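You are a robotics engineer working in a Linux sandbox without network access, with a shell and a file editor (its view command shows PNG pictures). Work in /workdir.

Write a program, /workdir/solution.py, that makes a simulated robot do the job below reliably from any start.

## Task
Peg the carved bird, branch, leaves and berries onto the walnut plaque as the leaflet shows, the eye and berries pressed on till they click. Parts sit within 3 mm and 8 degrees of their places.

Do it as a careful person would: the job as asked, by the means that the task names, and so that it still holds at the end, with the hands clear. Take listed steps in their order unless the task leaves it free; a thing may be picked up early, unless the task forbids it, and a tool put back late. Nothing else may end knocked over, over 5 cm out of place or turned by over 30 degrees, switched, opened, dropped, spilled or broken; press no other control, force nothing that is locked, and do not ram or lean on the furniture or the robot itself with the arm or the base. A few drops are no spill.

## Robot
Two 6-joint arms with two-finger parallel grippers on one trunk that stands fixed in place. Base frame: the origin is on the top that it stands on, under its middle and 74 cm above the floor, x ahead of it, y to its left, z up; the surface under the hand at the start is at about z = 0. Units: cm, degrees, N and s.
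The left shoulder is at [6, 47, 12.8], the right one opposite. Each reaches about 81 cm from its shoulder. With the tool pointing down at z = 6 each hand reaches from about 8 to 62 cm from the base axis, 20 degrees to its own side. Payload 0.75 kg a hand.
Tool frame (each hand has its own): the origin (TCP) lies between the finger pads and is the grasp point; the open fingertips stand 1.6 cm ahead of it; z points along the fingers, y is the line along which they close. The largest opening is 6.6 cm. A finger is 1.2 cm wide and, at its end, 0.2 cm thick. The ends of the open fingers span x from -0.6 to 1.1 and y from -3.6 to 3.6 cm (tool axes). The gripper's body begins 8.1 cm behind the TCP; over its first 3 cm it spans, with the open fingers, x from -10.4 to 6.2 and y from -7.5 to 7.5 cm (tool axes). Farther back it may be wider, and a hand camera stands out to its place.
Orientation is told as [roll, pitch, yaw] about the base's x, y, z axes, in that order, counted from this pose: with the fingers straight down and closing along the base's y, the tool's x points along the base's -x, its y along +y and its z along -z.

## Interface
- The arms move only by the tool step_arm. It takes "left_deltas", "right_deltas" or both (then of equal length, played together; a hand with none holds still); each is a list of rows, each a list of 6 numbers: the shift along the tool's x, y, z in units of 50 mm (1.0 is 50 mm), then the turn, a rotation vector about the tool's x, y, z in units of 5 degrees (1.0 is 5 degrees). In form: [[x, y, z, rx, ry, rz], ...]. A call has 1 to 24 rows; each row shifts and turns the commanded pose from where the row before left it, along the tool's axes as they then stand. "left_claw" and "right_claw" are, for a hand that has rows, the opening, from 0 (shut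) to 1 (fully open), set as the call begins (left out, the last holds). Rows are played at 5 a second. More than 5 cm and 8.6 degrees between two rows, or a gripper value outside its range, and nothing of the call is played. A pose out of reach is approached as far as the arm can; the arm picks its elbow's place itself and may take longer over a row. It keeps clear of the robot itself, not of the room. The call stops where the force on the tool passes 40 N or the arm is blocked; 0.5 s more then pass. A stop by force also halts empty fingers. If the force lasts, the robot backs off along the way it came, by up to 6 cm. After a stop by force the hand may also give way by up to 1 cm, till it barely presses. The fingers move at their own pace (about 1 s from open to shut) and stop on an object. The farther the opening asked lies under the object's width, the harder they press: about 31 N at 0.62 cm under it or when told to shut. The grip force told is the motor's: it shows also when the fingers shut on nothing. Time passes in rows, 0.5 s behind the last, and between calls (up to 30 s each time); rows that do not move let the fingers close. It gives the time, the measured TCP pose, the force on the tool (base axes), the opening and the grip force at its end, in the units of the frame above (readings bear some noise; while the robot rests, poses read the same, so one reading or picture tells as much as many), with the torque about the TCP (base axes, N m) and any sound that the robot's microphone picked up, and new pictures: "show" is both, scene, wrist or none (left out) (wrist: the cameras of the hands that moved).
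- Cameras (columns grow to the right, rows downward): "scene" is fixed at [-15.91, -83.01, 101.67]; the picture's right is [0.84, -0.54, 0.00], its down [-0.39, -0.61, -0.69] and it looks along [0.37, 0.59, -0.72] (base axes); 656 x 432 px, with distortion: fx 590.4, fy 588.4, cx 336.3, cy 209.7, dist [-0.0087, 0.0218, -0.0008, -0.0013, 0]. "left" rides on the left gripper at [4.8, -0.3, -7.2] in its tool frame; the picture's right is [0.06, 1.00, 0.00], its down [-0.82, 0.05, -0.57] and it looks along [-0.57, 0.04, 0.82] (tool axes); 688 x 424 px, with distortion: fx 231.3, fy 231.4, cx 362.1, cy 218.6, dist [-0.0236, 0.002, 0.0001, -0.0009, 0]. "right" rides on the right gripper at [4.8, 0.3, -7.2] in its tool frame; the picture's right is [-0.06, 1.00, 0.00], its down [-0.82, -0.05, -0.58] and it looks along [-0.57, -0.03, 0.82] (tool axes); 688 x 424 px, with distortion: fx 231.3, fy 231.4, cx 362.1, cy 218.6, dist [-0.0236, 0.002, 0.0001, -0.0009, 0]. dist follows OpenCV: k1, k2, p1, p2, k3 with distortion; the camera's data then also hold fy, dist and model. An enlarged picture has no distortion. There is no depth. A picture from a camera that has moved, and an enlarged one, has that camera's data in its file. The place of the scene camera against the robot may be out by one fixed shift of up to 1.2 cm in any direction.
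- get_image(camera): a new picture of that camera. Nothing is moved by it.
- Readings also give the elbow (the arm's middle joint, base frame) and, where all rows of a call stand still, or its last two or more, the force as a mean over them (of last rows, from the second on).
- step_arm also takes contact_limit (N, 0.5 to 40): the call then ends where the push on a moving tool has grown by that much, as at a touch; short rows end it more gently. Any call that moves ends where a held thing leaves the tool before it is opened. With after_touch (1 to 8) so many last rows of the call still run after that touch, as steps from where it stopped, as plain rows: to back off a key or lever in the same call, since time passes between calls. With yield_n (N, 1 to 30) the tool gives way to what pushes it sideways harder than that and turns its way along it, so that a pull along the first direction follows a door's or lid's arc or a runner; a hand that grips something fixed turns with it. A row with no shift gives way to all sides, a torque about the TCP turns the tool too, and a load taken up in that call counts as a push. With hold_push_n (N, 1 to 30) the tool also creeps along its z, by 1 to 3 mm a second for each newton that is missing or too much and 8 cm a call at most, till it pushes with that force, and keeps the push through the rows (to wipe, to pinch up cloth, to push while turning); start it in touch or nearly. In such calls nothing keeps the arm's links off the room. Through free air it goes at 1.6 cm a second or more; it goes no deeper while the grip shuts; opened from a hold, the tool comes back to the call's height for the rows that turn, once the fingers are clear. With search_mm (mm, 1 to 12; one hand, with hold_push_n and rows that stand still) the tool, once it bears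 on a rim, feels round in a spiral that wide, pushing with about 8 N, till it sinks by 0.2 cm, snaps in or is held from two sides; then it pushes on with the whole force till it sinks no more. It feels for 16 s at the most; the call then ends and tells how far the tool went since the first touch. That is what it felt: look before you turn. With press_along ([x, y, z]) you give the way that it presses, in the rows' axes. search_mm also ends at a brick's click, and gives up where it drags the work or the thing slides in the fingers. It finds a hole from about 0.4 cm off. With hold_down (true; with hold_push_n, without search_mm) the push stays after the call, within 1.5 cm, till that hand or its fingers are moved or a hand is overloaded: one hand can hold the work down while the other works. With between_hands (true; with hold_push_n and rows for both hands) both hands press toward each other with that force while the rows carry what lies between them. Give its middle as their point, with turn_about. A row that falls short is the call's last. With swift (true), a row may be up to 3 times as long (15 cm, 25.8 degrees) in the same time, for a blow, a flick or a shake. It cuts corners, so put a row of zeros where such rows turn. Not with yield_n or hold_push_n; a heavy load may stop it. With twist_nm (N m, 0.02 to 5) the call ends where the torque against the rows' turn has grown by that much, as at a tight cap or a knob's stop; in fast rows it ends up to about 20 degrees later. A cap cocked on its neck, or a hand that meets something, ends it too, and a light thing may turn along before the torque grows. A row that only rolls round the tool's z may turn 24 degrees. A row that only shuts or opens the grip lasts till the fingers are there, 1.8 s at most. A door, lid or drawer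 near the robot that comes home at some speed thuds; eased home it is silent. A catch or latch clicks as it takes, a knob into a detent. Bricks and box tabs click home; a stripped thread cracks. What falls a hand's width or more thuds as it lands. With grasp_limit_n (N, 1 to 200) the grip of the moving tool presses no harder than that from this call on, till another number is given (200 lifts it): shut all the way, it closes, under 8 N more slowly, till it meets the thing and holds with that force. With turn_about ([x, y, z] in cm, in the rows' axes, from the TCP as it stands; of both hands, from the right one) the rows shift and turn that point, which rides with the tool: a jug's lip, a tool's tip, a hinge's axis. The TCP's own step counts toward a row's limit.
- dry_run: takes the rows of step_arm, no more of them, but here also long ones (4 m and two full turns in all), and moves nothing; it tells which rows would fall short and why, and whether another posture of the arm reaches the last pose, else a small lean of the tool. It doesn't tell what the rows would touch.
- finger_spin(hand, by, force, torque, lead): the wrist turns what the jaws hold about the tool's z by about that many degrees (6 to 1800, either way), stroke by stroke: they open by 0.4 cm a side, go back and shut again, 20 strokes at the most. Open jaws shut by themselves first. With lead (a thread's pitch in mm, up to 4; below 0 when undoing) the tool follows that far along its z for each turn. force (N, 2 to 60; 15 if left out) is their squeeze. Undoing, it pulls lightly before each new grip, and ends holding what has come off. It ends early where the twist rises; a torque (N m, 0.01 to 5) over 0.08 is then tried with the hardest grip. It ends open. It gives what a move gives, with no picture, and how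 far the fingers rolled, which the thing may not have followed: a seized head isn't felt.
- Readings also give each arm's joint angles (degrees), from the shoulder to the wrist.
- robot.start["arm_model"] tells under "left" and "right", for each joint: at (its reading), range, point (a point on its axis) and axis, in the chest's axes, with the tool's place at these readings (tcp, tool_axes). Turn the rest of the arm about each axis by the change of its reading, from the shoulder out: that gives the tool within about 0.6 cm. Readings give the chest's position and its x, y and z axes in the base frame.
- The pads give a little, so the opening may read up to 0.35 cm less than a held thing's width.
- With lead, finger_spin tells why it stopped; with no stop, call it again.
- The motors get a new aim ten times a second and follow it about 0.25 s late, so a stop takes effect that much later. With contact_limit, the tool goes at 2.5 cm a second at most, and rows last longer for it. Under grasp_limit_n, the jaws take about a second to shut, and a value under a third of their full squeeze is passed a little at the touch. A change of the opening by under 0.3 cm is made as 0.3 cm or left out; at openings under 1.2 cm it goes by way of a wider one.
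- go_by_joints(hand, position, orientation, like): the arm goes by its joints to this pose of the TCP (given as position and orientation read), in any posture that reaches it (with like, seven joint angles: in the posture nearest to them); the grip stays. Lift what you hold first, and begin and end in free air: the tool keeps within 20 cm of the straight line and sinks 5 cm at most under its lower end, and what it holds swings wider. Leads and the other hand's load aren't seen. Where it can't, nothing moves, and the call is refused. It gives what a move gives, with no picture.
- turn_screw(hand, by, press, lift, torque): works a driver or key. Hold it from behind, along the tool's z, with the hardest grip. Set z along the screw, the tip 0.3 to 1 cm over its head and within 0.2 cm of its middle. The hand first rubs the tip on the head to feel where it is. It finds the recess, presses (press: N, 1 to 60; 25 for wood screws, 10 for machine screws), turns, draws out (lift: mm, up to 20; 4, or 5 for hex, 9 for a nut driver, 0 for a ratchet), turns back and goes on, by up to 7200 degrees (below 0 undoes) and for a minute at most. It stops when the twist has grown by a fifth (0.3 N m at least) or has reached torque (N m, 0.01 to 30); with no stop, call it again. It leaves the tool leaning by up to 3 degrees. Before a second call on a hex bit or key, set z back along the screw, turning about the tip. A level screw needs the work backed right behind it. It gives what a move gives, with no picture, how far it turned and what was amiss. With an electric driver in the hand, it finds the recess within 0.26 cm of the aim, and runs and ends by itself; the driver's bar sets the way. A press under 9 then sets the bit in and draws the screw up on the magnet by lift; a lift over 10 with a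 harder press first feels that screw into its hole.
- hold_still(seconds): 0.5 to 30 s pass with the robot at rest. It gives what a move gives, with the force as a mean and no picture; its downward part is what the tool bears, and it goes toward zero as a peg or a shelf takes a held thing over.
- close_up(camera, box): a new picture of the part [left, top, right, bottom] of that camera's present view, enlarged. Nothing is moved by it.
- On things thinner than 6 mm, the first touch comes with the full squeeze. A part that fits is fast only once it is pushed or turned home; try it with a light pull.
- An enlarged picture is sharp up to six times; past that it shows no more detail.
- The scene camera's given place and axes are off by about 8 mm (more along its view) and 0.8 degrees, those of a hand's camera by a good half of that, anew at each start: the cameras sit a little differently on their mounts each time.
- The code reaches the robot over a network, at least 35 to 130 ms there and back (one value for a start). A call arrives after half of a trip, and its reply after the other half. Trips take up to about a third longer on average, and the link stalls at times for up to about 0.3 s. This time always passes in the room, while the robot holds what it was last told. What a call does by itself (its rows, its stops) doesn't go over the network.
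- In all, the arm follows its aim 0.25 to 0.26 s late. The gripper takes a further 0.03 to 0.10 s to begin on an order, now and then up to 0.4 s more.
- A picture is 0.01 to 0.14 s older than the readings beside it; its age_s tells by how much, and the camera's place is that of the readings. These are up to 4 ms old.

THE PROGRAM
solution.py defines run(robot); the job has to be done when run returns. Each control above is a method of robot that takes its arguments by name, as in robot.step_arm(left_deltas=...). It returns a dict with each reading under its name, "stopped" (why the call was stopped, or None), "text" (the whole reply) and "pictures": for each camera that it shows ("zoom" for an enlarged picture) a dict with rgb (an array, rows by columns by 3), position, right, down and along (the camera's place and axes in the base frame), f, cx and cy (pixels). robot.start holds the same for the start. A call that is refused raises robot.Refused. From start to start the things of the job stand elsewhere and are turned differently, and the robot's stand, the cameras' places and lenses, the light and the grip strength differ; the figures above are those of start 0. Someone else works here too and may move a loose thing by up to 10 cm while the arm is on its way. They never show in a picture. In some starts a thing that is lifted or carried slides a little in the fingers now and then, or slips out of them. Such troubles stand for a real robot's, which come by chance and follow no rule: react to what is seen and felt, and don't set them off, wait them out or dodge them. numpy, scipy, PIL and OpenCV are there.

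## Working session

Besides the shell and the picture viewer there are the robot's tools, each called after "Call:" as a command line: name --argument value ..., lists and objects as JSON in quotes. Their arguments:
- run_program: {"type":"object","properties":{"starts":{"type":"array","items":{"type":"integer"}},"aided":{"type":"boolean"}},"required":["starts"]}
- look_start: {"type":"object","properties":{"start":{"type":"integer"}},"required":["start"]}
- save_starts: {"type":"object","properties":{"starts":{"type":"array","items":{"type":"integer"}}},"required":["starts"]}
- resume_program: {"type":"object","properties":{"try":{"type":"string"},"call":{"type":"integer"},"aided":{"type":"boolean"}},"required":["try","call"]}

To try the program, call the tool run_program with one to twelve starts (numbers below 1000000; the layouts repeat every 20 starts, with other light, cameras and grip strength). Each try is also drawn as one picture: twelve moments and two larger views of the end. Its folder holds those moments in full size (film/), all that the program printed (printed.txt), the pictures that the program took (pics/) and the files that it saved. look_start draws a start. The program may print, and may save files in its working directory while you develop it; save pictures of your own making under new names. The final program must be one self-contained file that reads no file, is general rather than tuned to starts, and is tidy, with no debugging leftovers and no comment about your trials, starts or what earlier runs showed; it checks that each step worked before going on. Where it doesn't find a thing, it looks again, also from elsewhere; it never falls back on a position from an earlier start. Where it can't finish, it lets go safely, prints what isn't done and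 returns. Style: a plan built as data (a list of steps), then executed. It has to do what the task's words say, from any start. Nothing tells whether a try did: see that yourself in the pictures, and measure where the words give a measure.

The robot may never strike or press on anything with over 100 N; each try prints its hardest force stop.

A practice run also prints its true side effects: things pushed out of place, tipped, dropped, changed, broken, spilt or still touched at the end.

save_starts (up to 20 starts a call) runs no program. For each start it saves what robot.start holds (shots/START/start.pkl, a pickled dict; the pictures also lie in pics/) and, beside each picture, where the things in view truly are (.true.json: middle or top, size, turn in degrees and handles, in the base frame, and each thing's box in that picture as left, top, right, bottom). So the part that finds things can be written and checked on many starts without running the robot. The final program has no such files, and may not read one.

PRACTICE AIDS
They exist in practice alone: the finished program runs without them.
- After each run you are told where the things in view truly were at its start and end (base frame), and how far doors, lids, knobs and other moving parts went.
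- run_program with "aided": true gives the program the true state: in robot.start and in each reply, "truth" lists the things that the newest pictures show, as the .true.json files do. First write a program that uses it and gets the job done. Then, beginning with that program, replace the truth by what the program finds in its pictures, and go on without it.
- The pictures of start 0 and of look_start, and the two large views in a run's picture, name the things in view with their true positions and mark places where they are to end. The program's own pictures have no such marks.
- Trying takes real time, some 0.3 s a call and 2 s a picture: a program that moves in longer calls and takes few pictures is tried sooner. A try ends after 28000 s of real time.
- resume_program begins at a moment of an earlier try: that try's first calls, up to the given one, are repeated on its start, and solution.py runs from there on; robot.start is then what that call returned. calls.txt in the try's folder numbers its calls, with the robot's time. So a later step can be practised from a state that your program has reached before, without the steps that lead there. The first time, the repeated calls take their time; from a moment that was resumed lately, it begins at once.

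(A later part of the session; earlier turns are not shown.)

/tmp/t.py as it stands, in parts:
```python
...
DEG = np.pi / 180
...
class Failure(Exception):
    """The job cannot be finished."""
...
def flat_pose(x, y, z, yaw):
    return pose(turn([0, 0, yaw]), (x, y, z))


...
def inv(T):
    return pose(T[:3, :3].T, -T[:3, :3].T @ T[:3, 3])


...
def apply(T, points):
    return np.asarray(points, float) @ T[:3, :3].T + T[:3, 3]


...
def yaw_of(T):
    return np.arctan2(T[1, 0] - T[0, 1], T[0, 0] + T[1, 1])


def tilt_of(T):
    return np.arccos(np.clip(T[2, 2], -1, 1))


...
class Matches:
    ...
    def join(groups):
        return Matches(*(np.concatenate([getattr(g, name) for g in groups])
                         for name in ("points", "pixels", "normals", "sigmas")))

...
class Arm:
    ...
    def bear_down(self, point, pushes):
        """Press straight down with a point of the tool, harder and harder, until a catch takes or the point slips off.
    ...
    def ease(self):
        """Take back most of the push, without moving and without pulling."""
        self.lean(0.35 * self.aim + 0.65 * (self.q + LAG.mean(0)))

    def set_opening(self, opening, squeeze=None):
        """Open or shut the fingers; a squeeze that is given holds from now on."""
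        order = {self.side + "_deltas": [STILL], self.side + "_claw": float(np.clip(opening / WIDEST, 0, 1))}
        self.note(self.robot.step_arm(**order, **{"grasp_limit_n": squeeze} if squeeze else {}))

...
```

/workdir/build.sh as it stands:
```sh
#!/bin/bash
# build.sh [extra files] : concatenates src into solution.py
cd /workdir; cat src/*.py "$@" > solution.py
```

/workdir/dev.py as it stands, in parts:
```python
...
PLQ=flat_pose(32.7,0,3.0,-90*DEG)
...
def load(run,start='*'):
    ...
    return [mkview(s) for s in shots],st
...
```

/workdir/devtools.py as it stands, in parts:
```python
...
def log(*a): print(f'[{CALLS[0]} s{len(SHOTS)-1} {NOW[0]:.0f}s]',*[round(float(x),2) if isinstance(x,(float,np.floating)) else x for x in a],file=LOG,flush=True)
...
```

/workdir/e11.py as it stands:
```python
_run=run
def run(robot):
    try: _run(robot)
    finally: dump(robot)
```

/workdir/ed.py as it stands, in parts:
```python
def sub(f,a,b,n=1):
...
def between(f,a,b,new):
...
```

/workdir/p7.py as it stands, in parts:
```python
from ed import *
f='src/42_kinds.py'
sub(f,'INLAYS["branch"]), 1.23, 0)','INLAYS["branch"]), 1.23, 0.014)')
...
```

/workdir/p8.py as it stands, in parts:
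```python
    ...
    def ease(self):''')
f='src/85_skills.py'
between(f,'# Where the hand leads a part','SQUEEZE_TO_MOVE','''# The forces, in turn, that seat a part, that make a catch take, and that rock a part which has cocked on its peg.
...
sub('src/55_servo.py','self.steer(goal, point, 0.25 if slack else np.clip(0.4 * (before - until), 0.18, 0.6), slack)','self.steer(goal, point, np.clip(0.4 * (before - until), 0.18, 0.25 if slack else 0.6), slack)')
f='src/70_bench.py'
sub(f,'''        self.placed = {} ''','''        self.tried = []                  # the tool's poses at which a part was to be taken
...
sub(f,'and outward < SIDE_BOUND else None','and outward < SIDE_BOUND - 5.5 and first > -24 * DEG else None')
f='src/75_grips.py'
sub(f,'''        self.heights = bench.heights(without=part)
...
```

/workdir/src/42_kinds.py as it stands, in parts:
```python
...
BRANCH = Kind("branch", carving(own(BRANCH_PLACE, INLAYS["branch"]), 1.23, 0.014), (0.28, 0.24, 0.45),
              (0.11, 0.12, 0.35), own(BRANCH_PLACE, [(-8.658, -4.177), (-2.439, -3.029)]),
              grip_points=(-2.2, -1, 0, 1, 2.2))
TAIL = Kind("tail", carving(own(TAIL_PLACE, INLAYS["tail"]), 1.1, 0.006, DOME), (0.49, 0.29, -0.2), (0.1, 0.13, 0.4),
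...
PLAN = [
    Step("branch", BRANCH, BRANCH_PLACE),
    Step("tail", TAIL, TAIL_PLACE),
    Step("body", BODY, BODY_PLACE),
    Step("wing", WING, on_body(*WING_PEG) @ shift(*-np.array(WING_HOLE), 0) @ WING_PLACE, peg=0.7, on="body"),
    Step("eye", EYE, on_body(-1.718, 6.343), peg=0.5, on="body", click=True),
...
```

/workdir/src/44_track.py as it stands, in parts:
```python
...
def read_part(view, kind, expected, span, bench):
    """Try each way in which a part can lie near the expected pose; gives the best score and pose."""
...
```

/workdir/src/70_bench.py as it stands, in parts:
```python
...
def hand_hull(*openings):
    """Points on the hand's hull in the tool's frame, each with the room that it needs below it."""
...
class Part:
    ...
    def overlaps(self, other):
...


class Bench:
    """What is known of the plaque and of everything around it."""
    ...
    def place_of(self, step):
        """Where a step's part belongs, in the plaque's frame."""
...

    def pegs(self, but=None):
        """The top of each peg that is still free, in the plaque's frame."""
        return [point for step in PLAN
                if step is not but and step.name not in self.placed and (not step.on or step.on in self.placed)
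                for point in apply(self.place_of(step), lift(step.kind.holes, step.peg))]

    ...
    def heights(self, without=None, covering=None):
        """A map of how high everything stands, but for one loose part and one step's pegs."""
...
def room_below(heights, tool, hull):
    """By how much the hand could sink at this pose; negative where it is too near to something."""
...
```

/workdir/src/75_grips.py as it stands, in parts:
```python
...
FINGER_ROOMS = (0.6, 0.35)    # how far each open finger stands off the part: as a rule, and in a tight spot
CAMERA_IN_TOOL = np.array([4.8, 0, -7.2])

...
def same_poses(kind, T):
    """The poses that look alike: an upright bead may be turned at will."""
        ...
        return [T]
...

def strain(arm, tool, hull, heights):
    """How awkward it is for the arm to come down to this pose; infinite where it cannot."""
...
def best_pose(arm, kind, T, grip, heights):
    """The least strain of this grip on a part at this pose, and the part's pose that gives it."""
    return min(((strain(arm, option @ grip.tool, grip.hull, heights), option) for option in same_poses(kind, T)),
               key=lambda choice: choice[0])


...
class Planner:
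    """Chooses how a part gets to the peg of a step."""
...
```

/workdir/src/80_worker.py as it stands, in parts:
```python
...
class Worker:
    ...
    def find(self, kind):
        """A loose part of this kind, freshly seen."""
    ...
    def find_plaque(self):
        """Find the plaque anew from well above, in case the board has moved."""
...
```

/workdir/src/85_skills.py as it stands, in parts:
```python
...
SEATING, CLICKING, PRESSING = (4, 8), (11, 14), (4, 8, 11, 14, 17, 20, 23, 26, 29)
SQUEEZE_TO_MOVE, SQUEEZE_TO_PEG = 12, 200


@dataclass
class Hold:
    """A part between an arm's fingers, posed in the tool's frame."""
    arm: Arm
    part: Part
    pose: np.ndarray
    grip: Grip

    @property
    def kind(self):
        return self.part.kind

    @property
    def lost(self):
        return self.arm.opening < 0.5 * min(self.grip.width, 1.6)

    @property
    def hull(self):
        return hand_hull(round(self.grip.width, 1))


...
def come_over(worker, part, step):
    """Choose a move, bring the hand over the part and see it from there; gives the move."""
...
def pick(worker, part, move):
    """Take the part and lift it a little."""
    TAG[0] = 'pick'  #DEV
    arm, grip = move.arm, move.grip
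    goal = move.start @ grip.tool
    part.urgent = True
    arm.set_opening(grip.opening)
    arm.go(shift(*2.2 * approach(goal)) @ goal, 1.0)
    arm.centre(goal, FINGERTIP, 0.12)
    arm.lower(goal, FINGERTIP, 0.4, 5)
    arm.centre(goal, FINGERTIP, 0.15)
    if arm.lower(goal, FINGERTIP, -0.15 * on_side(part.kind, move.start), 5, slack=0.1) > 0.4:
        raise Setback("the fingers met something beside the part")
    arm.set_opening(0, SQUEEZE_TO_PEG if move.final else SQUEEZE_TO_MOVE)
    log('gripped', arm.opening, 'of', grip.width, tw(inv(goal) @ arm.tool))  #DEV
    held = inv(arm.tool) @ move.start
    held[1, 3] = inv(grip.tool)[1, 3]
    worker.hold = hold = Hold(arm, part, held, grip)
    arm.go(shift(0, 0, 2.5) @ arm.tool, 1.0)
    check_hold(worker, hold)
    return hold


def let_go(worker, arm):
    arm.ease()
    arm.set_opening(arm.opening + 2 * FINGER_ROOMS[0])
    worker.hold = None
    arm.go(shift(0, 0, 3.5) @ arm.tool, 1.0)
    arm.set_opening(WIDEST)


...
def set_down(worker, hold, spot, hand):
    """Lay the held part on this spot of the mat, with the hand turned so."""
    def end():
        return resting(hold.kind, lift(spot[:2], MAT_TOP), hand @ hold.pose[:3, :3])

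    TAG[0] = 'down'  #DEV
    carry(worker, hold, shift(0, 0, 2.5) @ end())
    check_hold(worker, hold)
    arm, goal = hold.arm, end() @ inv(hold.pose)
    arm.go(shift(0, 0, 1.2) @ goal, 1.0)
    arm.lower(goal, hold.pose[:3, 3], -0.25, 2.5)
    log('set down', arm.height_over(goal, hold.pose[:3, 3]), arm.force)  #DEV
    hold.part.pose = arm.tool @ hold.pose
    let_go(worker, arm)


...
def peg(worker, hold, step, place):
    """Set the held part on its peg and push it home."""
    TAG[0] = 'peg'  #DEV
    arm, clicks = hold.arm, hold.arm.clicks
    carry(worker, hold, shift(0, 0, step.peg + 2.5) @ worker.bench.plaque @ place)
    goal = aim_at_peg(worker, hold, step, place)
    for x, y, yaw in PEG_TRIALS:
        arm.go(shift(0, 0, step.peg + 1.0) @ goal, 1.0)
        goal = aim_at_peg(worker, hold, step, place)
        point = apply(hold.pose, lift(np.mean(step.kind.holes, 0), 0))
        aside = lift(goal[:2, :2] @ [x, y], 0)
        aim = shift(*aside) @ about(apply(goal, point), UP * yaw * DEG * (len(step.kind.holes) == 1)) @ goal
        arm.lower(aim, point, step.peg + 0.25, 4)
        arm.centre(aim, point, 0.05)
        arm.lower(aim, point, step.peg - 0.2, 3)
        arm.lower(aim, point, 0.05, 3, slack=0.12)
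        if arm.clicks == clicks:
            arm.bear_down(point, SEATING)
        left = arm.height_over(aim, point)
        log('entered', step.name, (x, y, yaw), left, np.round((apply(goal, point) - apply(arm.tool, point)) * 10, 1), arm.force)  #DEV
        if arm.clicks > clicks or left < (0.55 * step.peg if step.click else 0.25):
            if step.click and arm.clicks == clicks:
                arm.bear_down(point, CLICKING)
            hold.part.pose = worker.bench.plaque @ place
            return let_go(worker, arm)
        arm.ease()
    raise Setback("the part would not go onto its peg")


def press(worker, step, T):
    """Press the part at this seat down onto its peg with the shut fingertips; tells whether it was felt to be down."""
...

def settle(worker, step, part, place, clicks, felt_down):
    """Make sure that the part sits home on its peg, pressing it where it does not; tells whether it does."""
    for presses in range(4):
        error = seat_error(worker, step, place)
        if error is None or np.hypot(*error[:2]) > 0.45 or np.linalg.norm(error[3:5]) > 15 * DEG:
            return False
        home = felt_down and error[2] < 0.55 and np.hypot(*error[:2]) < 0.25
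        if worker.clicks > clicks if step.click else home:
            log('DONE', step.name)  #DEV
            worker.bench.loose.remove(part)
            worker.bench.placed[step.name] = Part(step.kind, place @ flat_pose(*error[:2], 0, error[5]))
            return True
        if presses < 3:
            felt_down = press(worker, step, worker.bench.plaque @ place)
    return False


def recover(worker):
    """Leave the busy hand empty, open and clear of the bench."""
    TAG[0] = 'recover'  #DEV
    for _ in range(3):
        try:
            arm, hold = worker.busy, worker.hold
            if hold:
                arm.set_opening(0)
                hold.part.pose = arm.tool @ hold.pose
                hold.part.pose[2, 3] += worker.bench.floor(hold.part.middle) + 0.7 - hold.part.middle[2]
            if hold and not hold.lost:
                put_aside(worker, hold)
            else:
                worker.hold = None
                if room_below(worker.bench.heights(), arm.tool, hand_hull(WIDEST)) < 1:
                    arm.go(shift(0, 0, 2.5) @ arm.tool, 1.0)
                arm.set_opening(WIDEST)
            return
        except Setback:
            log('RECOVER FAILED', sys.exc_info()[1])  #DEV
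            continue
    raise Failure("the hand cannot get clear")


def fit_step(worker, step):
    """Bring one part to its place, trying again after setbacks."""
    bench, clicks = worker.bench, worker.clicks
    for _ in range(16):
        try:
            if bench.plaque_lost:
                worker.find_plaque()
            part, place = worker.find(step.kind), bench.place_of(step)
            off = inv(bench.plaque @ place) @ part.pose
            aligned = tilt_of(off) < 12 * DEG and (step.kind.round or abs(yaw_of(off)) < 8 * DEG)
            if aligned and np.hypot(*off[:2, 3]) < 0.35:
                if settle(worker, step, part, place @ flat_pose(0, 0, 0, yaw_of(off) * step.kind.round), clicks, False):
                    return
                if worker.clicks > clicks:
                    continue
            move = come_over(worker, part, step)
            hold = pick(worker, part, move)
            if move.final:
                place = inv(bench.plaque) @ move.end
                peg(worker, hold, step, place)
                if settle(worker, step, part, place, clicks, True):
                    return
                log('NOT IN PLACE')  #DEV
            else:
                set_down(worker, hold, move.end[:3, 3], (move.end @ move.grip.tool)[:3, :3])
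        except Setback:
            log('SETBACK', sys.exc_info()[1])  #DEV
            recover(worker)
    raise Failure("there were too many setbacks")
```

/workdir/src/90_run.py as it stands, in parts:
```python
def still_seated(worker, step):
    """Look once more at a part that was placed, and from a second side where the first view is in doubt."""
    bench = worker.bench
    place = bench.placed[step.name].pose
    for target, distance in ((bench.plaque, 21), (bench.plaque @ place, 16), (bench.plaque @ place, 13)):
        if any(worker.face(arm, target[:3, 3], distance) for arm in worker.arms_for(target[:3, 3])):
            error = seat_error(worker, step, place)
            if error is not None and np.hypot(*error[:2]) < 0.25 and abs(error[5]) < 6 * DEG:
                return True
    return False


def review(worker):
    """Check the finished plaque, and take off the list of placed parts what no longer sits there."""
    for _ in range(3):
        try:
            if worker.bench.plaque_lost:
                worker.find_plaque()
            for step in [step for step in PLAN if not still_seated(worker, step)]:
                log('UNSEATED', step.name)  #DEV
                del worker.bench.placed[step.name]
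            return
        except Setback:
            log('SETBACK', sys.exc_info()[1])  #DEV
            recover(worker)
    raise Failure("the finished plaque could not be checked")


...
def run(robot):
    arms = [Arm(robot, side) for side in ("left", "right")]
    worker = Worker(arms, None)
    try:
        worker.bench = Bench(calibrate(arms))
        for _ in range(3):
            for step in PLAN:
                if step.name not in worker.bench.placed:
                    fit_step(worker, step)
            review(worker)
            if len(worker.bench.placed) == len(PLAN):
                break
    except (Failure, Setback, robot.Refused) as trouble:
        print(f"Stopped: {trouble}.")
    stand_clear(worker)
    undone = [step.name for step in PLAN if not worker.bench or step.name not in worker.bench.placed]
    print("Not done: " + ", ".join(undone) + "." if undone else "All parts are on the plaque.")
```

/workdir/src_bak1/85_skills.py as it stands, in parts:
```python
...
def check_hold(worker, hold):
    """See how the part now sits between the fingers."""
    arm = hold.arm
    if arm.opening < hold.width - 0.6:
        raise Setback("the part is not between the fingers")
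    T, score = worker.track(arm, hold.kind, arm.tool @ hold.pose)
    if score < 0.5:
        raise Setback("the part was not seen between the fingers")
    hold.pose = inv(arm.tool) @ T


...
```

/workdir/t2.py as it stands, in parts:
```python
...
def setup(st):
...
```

```bash
cd /workdir && cat ed.py && cp -r src src_bak5 && cat > p40.py <<'EOF'
from ed import *
S='85_skills'
sub(S,'''    grip: Grip

    @property
    def kind(self):''','''    grip: Grip
    clicks: int          # the arm's count of clicks when it took the part

    @property
    def caught(self):
        """The part has clicked home, so it must not be lifted."""
        return self.arm.clicks > self.clicks

    @property
    def kind(self):''')
sub(S,'Hold(arm, part, held, grip)','Hold(arm, part, held, grip, arm.clicks)')
sub(S,'''def let_go(worker, arm):
    arm.ease()
    arm.set_opening(arm.opening + 2 * FINGER_ROOMS[0])
    worker.hold = None
''','''def let_go(worker, hold):
    """Leave the held part where it is."""
    arm = hold.arm
    hold.part.pose = arm.tool @ hold.pose
    arm.set_opening(arm.opening + 2 * FINGER_ROOMS[0])
    worker.hold = None
''')
sub(S,'''    hold.part.pose = arm.tool @ hold.pose
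    let_go(worker, arm)
''','''    arm.ease()
    let_go(worker, hold)
''')
sub(S,"    arm, clicks = hold.arm, hold.arm.clicks\n","    arm = hold.arm\n")
sub(S,'''        if arm.clicks == clicks:
            arm.bear_down(point, SEATING)
        left =''','''        if not hold.caught:
            arm.bear_down(point, SEATING)
        left =''')
sub(S,'''        if arm.clicks > clicks or left < (0.55 * step.peg if step.click else 0.25):
            if step.click and arm.clicks == clicks:
                arm.bear_down(point, CLICKING)
            hold.part.pose = worker.bench.plaque @ place
            return let_go(worker, arm)
        arm.ease()
''','''        entered = left < (0.55 * step.peg if step.click else 0.25)
        if entered and step.click and not hold.caught:
            arm.bear_down(point, CLICKING)
        arm.ease()
        if entered or hold.caught:
            return let_go(worker, hold)
''')
sub(S,'''def settle(worker, step, part, place, clicks, felt_down):
    """Make sure that the part sits home on its peg, pressing it where it does not; tells whether it does."""
    for presses in range(4):
        error =''','''def settle(worker, step, place, clicks, felt_down):
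    """Make sure that the part sits home on its peg, pressing it where it does not; tells whether it does."""
    for presses in range(4):
        if step.click and worker.clicks > clicks:
            worker.bench.note_placed(step, place)
            return True
        error =''')
sub(S,'''        home = felt_down and error[2] < 0.55 and np.hypot(*error[:2]) < 0.25
        if worker.clicks > clicks if step.click else home:
            log('DONE', step.name)  #DEV
            worker.bench.loose.remove(part)
            worker.bench.placed[step.name] = Part(step.kind, place @ flat_pose(*error[:2], 0, error[5]))
            return True
''','''        if felt_down and not step.click and error[2] < 0.55 and np.hypot(*error[:2]) < 0.25:
            worker.bench.note_placed(step, place @ flat_pose(*error[:2], 0, error[5]))
            return True
''')
sub(S,'''            arm, hold = worker.busy, worker.hold
            if hold:
''','''            arm, hold = worker.busy, worker.hold
            if hold and hold.caught:
                arm.ease()
                return let_go(worker, hold)
            if hold:
''')
between(S,"def fit_step(worker, step):","    raise Failure(\"there were too many setbacks\")",'''def advance(worker, step, clicks):
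    """Take the next move toward seating a step's part; tells whether the part then sits home."""
    bench = worker.bench
    if bench.plaque_lost:
        worker.find_plaque()
    place = bench.place_of(step)
    if step.click and worker.clicks > clicks:
        return settle(worker, step, place, clicks, True)
    part = worker.find(step.kind)
    off = inv(bench.plaque @ place) @ part.pose
    aligned = tilt_of(off) < 12 * DEG and (step.kind.round or abs(yaw_of(off)) < ASKEW)
    if aligned and np.hypot(*off[:2, 3]) < 0.35:
        if settle(worker, step, place @ flat_pose(0, 0, 0, yaw_of(off) * step.kind.round), clicks, False):
            return True
    move = come_over(worker, part, step)
    hold = pick(worker, part, move)
    if not move.final:
        set_down(worker, hold, move.end[:3, 3], (move.end @ move.grip.tool)[:3, :3])
        return False
    place = inv(bench.plaque) @ move.end
    peg(worker, hold, step, place)
    return settle(worker, step, place, clicks, True)


def fit_step(worker, step):
    """Bring one part to its place, trying again after setbacks."""
    clicks = worker.clicks
    for _ in range(16):
        try:
            if advance(worker, step, clicks):
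                return
        except Setback:
            log('SETBACK', sys.exc_info()[1])  #DEV
            recover(worker)
''')
sub(S,"SQUEEZE_TO_MOVE, SQUEEZE_TO_PEG = 12, 200\n","SQUEEZE_TO_MOVE, SQUEEZE_TO_PEG = 12, 200\nASKEW = 6 * DEG      # a seated part that is turned farther than this is set anew\n")
sub('70_bench','''    def pegs(self, but=None):''','''    def note_placed(self, step, place):
        """A step's part now sits at this place of the plaque, and is no longer loose."""
        log('DONE', step.name)  #DEV
        seated = Part(step.kind, self.plaque @ place)
        self.loose = [part for part in self.loose if not (part.kind is step.kind and part.overlaps(seated))]
        self.placed[step.name] = Part(step.kind, place)

    def pegs(self, but=None):''')
sub('90_run',"abs(error[5]) < 6 * DEG","abs(error[5]) < ASKEW")
sub('42_kinds',"""(-2.439, -3.029)]),
              grip_points=(-2.2, -1, 0, 1, 2.2))""","""(-2.439, -3.029)]), (0, 180),
              grip_points=(-2.2, -1, 0, 1, 2.2))""")
sub('75_grips','''    return min(((strain(arm, option @ grip.tool, grip.hull, heights), option) for option in same_poses(kind, T)),
               key=lambda choice: choice[0])
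''','''    def cost(tool):
        crowded = room_below(heights, tool, hand_hull(round(grip.width + ROOMY, 1))) < 0
        return strain(arm, tool, grip.hull, heights) + 2 * crowded

    return min(((cost(option @ grip.tool), option) for option in same_poses(kind, T)), key=lambda choice: choice[0])
''')
sub('75_grips','CAMERA_IN_TOOL =','ROOMY = 2.4                   # a grip is roomy where the fingers could open so much wider than the part\nCAMERA_IN_TOOL =')
EOF
python p40.py && sed -n '/^def advance/,$p' src/85_skills.py && cat t2.py
```

```text
def sub(f,a,b,n=1):
    s=open(f).read();assert a in s,(f,a);open(f,'w').write(s.replace(a,b,n))
def between(f,a,b,new):
    s=open(f).read();i=s.index(a);j=s.index(b,i) if b else len(s);open(f,'w').write(s[:i]+new+s[j:])Traceback (most recent call last):
  File "/workdir/p40.py", line 3, in <module>
    sub(S,'''    grip: Grip
    ~~~^^^^^^^^^^^^^^^^^^^^
    
    
    ...<9 lines>...
        @property
        ^^^^^^^^^
        def kind(self):''')
        ^^^^^^^^^^^^^^^^^^^
  File "/workdir/ed.py", line 2, in sub
    s=open(f).read();assert a in s,(f,a);open(f,'w').write(s.replace(a,b,n))
      ~~~~^^^
FileNotFoundError: [Errno 2] No such file or directory: '85_skills'
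```

```bash
cd /workdir && cat > ed.py <<'EOF'
import os
def _p(f): return f if os.path.exists(f) else f'/workdir/src/{f}.py'
def sub(f,a,b,n=1):
    f=_p(f);s=open(f).read();assert a in s,(f,a);open(f,'w').write(s.replace(a,b,n))
def between(f,a,b,new):
    f=_p(f);s=open(f).read();i=s.index(a);j=s.index(b,i) if b else len(s);open(f,'w').write(s[:i]+new+s[j:])
EOF
python p40.py && cat > p41.py <<'EOF'
from ed import *
S='85_skills'
sub(S,'''        if error is None or np.hypot(*error[:2]) > 0.45 or np.linalg.norm(error[3:5]) > 15 * DEG:
            return False
''','''        if error is None or np.hypot(*error[:2]) > 0.45 or np.linalg.norm(error[3:5]) > 15 * DEG:
            return False
        if not step.kind.round and abs(error[5]) > ASKEW:
            return False
''')
sub('90_run','''    place = bench.placed[step.name].pose
''','''    place = bench.place_of(step)
''')
sub('90_run',"if error is not None and np.hypot(*error[:2]) < 0.25 and abs(error[5]) < ASKEW:","if error is not None and np.hypot(*error[:2]) < 0.25 and (step.kind.round or abs(error[5]) < ASKEW):")
sub('90_run','''            for step in [step for step in PLAN if not still_seated(worker, step)]:
''','''            for step in catches:
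                if worker.clicks < len(catches):
                    press(worker, step, worker.bench.plaque @ worker.bench.place_of(step))
            for step in [step for step in PLAN if not step.click and not still_seated(worker, step)]:
''')
sub('90_run','''    """Check the finished plaque, and take off the list of placed parts what no longer sits there."""
''','''    """Check the finished plaque: press home what has popped out, and strike off what no longer sits in its place."""
    catches = [step for step in PLAN if step.click]
''')
EOF
python p41.py; sed -n '/^def still_seated/,/^def stand_clear/p' src/90_run.py; cat t2.py
```

```text
def still_seated(worker, step):
    """Look once more at a part that was placed, and from a second side where the first view is in doubt."""
    bench = worker.bench
    place = bench.place_of(step)
    for target, distance in ((bench.plaque, 21), (bench.plaque @ place, 16), (bench.plaque @ place, 13)):
        if any(worker.face(arm, target[:3, 3], distance) for arm in worker.arms_for(target[:3, 3])):
            error = seat_error(worker, step, place)
            if error is not None and np.hypot(*error[:2]) < 0.25 and (step.kind.round or abs(error[5]) < ASKEW):
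                return True
    return False


def review(worker):
    """Check the finished plaque: press home what has popped out, and strike off what no longer sits in its place."""
    catches = [step for step in PLAN if step.click]
    for _ in range(3):
        try:
            if worker.bench.plaque_lost:
                worker.find_plaque()
            for step in catches:
                if worker.clicks < len(catches):
                    press(worker, step, worker.bench.plaque @ worker.bench.place_of(step))
            for step in [step for step in PLAN if not step.click and not still_seated(worker, step)]:
                log('UNSEATED', step.name)  #DEV
                del worker.bench.placed[step.name]
            return
        except Setback:
            log('SETBACK', sys.exc_info()[1])  #DEV
            recover(worker)
    raise Failure("the finished plaque could not be checked")


def stand_clear(worker):
from dev import *
import types
def odd(*a): pass
import dev; dev.odd=odd
class R: pass
def setup(st):
    r=R();r.start=pickle.load(open(f'shots/{st}/start.pkl','rb'))
    arms=[Arm(r,s) for s in('left','right')]
    b=Bench(PLQ);T=json.load(open(f'/workdir/shots/{st%20}/pics/000_scene.true.json'))['things']
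    y=([t['centre'][1] for t in T if t['name']=='leaflet']+[0])[0];b.leaflet=(-y-21.3,-y+21.3)
    for t in T:
        if t['name']=='duster' and 'centre' in t:
            c=np.array(t['centre'][:2]);b.duster=np.array([[*(c+[i,j]),0] for i in range(-6,7) for j in range(-6,7) if i*i+j*j<40])
    for t in truths(st):
        k=NAMES[t['name']];PL={'branch':BRANCH_PLACE,'tail':TAIL_PLACE,'body':BODY_PLACE,'wing':WING_PLACE}.get(k.name,np.eye(4))
        c=np.array(t['centre'],float);tilt=t['tilt']*DEG;Rz=turn([0,0,t['yaw']*DEG])
        if t['tilt']>80: Rm=Rz@turn([tilt,0,0])@PL[:3,:3]
        elif t['tilt']: Rm=turn(tilt*np.array([-1,0,0] if c[1]>35 else [0,-1,0]))@Rz@PL[:3,:3]
        else: Rm=Rz@PL[:3,:3]
        if k is BODY: c-=0.35*Rm[:,2]
        cc=apply(PL,k.shape.corners);mid=apply(inv(PL),(cc.min(0)+cc.max(0))/2)
        P=pose(Rm,c)@shift(*-mid)
        if t['tilt'] in(0,180) or t['tilt']>80: P[2,3]+=max(0,round(t['foot_top_z'][0]/1.2))*1.2-apply(P,k.shape.corners)[:,2].min()
        else: P[2,3]+=max(0,-apply(P,k.shape.corners)[:,2].min())
        b.loose.append(Part(k,P))
    return arms,b
def where(kind,T): return f'{np.round(apply(T,kind.shape.middle),1)} y{np.arctan2(T[1,0],T[0,0])/DEG:.0f} t{tilt_of(T)/DEG:.0f}'
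if __name__=='__main__':
  for k in KINDS: print(k.name,len(pegging_grips(k)),len(moving_grips(k,0)),len(rolling_grips(k,180,0)))
  for st in map(int,sys.argv[1:]):
    arms,b=setup(st);out=[];t0=time.time()
    for step in PLAN:
        if not [p for p in b.loose if p.kind is step.kind]: out.append('missing '+step.name);b.placed[step.name]=Part(step.kind,b.place_of(step));continue
        part=[p for p in b.loose if p.kind is step.kind][0];s=''
        for n in range(5):
            w=where(part.kind,part.pose);m=Planner(arms,b,part,step).next_move()
            if m is None: s+=f' NONE {w}';break
            s+=f' {m.arm.side[0]}{m.cost:.1f}'
            if m.final: break
            part.pose=levelled(part.kind,m.end);r=roll_of(m.end)
            if abs(np.arctan2(m.end[2,1],m.end[2,2])/DEG-r)%180>1: part.pose=m.end@pose(turn([r*DEG-np.arctan2(m.end[2,1],m.end[2,2]),0,0]));part.pose[2,3]+=1.2-apply(part.pose,part.kind.shape.corners)[:,2].min()
        if n or m is None or m.cost>4: out.append(step.name+s)
        b.loose.remove(part);b.placed[step.name]=Part(step.kind,b.place_of(step))
    print(st,f'{time.time()-t0:.0f}s','; '.join(out),flush=True)
```

```bash
cd /workdir && cat > p42.py <<'EOF'
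from ed import *
sub('90_run','''            for step in [step for step in PLAN if not step.click and not still_seated(worker, step)]:
''','''            doubtful = [step for step in PLAN if not step.click or worker.clicks < len(catches)]
            for step in [step for step in doubtful if not still_seated(worker, step)]:
''')
sub('90_run','''            if len(worker.bench.placed) == len(PLAN):
                break
''','''            if len(worker.bench.placed) == len(PLAN):
                break
        if worker.clicks < len(CATCHES):
            raise Failure("the eye or a berry has not clicked home")
''')
s=open('src/90_run.py').read().replace("    catches = [step for step in PLAN if step.click]\n","").replace("catches","CATCHES");open('src/90_run.py','w').write(s)
s=open('src/42_kinds.py').read().rstrip('\n')+"\nCATCHES = [step for step in PLAN if step.click]\n";open('src/42_kinds.py','w').write(s)
EOF
python p42.py; cat > t3.py <<'EOF'
from t2 import *
# which pegging poses are chosen, and are they crowded?
for st in (10,11,18):
    arms,b=setup(st);out=[]
    for step in PLAN:
        part=[p for p in b.loose if p.kind is step.kind][0]
        pl=Planner(arms,b,part,step);H=b.heights(without=part,covering=step)
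        es=sorted(pl.endings,key=lambda e:e[0]+e[3].cost)[:1]
        for c,seat,arm,g in es:
            tool=seat@g.tool
            wid=[w for w in np.arange(0.6,5,.2) if room_below(H,tool,hand_hull(round(g.width+w,1)))<0]
            out.append(f'{step.name} {arm.side[0]} {c+g.cost:.1f} yaw {np.degrees(np.arctan2(-tool[1,0],-tool[0,0])):.0f} lean {180-tilt_of(tool)/DEG:.0f} free {wid[0] if wid else 5:.1f}')
        b.loose.remove(part);b.placed[step.name]=Part(step.kind,b.place_of(step))
    print(st,'; '.join(out))
EOF
python t3.py; sed -i 's/ROOMY = 2.4 /ROOMY = 0.7 /' src/75_grips.py; python t3.py | head -1; sed -i 's/ROOMY = 0.7 /ROOMY = 2.4 /' src/75_grips.py
```

```text
10 branch l 0.4 yaw 97 lean 10 free 3.0; tail l 0.2 yaw -163 lean 0 free 3.4; body l 0.0 yaw 22 lean 0 free 5.0; wing r 0.1 yaw -149 lean 0 free 5.0; eye l 0.2 yaw -90 lean 10 free 3.2; leaf 1 l 0.0 yaw 40 lean 0 free 5.0; leaf 2 l 0.8 yaw -110 lean 0 free 2.6; leaf 3 r 0.0 yaw -40 lean 0 free 5.0; leaf 4 r 0.0 yaw -80 lean 0 free 5.0; leaf 5 r 0.0 yaw 55 lean 0 free 5.0; berry 1 l 0.0 yaw -0 lean 0 free 5.0; berry 2 r 0.0 yaw 120 lean 0 free 2.8; berry 3 r 0.8 yaw 45 lean 20 free 2.8
11 branch l 0.4 yaw 97 lean 10 free 3.0; tail l 0.2 yaw -163 lean 0 free 3.4; body l 0.0 yaw 22 lean 0 free 5.0; wing r 0.1 yaw -149 lean 0 free 5.0; eye l 0.2 yaw -90 lean 10 free 3.2; leaf 1 l 0.0 yaw 40 lean 0 free 5.0; leaf 2 l 0.8 yaw -110 lean 0 free 2.6; leaf 3 r 0.0 yaw -40 lean 0 free 5.0; leaf 4 r 0.0 yaw -80 lean 0 free 5.0; leaf 5 r 0.0 yaw 55 lean 0 free 5.0; berry 1 l 0.0 yaw -0 lean 0 free 5.0; berry 2 r 0.0 yaw 120 lean 0 free 2.8; berry 3 r 0.8 yaw 45 lean 20 free 2.8
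18 branch l 0.4 yaw 97 lean 10 free 3.0; tail l 0.2 yaw -163 lean 0 free 3.4; body l 0.0 yaw 22 lean 0 free 5.0; wing r 0.1 yaw -149 lean 0 free 5.0; eye l 0.2 yaw -90 lean 10 free 3.2; leaf 1 l 0.0 yaw 40 lean 0 free 5.0; leaf 2 l 0.8 yaw -110 lean 0 free 2.6; leaf 3 r 0.0 yaw -40 lean 0 free 5.0; leaf 4 r 0.0 yaw -80 lean 0 free 5.0; leaf 5 r 0.0 yaw 55 lean 0 free 5.0; berry 1 l 0.0 yaw -0 lean 0 free 5.0; berry 2 r 0.0 yaw 120 lean 0 free 2.8; berry 3 r 0.8 yaw 45 lean 20 free 2.8
10 branch l 0.4 yaw 97 lean 10 free 3.0; tail l 0.2 yaw -163 lean 0 free 3.4; body l 0.0 yaw 22 lean 0 free 5.0; wing r 0.1 yaw -149 lean 0 free 5.0; eye l 0.2 yaw -90 lean 10 free 3.2; leaf 1 l 0.0 yaw 40 lean 0 free 5.0; leaf 2 l 0.0 yaw 70 lean 0 free 2.2; leaf 3 r 0.0 yaw -40 lean 0 free 5.0; leaf 4 r 0.0 yaw -80 lean 0 free 5.0; leaf 5 r 0.0 yaw 55 lean 0 free 5.0; berry 1 l 0.0 yaw -0 lean 0 free 5.0; berry 2 r 0.0 yaw 15 lean 0 free 1.4; berry 3 r 0.0 yaw -0 lean 0 free 2.0
```

```bash
cd /workdir && for s in 38 25; do grep -n "inspect.*branch\|around\|MOVE branch\|SETBACK" runs/035_start$s/log.txt | head -12 | cut -c1-140; done
```

```text
4:[59 s26 103s] inspect 0.95 branch at [47.4  2.1  1.8] yaw -68 tilt 0
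5:[59 s26 103s] MOVE branch 0.96 left final [-8.  -0.3 18.5]mm [177.3  -0.   31.3]deg 2.94
7:[62 s27 111s] SETBACK the part was not seen clearly from the hand
8:[65 s28 114s] inspect 0.42 branch at [42.7  1.   2.4] yaw 92 tilt 91
9:[67 s29 117s] inspect 0.7 branch at [42.8 -1.5  2.4] yaw -88 tilt 85
10:[67 s29 117s] SETBACK there is no way to take the part
11:[70 s30 122s] inspect 0.78 branch at [42.6 -1.9  2.3] yaw 90 tilt 92
12:[72 s31 125s] inspect 0.54 branch at [42.6 -1.7  2.3] yaw -90 tilt 93
13:[72 s31 125s] SETBACK there is no way to take the part
14:[75 s32 129s] inspect 0.47 branch at [42.6 -1.9  2.4] yaw 90 tilt 91
15:[77 s33 132s] inspect 0.49 branch at [42.6 -1.9  2.4] yaw 90 tilt 91
16:[79 s34 138s] around branch at [48.4 11.1  2. ] yaw -66 tilt 0 0.65
4:[59 s26 106s] inspect 0.98 branch at [49.7 -0.7  1.9] yaw 95 tilt 0
5:[59 s26 106s] MOVE branch 2.83 left final [11.3 -0.  21. ]mm [-177.3    0.    31.3]deg 2.9
7:[62 s27 114s] SETBACK the part was not seen clearly from the hand
8:[65 s28 117s] inspect 0.41 branch at [52.5 -2.5  2.5] yaw -91 tilt 75
9:[67 s29 120s] inspect 0.51 branch at [43.4 -1.6  2.4] yaw -90 tilt 90
10:[69 s30 123s] around branch at [49.8 -9.9  2. ] yaw 96 tilt 0 0.79
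11:[69 s30 123s] around branch at [43.6  1.1  2. ] yaw 84 tilt 0 0.37
12:[72 s31 130s] inspect 0.96 branch at [ 49.9 -10.    2. ] yaw 94 tilt 0
13:[72 s31 130s] MOVE branch 2.18 right branch at [ 45.5 -22.4   1.9] yaw 90 tilt 0 [12.9  1.4 18.9]mm [175. -23.  23.]deg 3.19
19:[102 s35 163s] inspect 0.95 branch at [ 45.5 -22.4   2.2] yaw 77 tilt 0
20:[102 s35 163s] MOVE branch 0.56 right final [ 8.9 -0.  20.3]mm [-179.3    0.    15.7]deg 2.9
```

```bash
cd /workdir && cat > t4.py <<'EOF'
from dev import *
b=Bench(PLQ)
for st,ix in ((38,range(27,33)),(25,(27,28))):
    vs,_=load(35,str(st))
    for i in ix:
        v=vs[i]
        if 'expected' in v.s:
            for span in (1.5,3):
                sc,T=read_part(v,BRANCH,v.s['expected'],span,b);print(st,i,span,round(sc,2),np.round(apply(T,BRANCH.shape.middle),1),round(tilt_of(T)/DEG))
EOF
python t4.py
```

```text
38 28 1.5 0.26 [42.8  0.3  2.1] 146
38 28 3 0.25 [42.8  0.3  2.2] 147
38 29 1.5 0.26 [43.   1.1  2.7] 0
38 29 3 0.45 [42.5 -1.5  2.4] 17
38 30 1.5 0.3 [42.6 -1.4  2.3] 93
38 30 3 0.3 [42.6 -1.4  2.3] 93
38 31 1.5 0.45 [42.6 -1.9  2.3] 92
38 31 3 0.45 [42.6 -1.9  2.3] 92
38 32 1.5 0.41 [42.6 -1.9  2.3] 92
38 32 3 0.41 [42.6 -1.9  2.3] 92
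25 28 1.5 0.26 [52.9 -3.   2.2] 20
25 28 3 0.25 [52.9 -4.6  2.2] 19
```

```bash
cd /workdir && python tidy.py /tmp/t.py && ./build.sh devtools.py e11.py && wc -l solution.py
```

```text
undefined set()
unused set()
unused attrs set()
2075 lines
2146 solution.py
```

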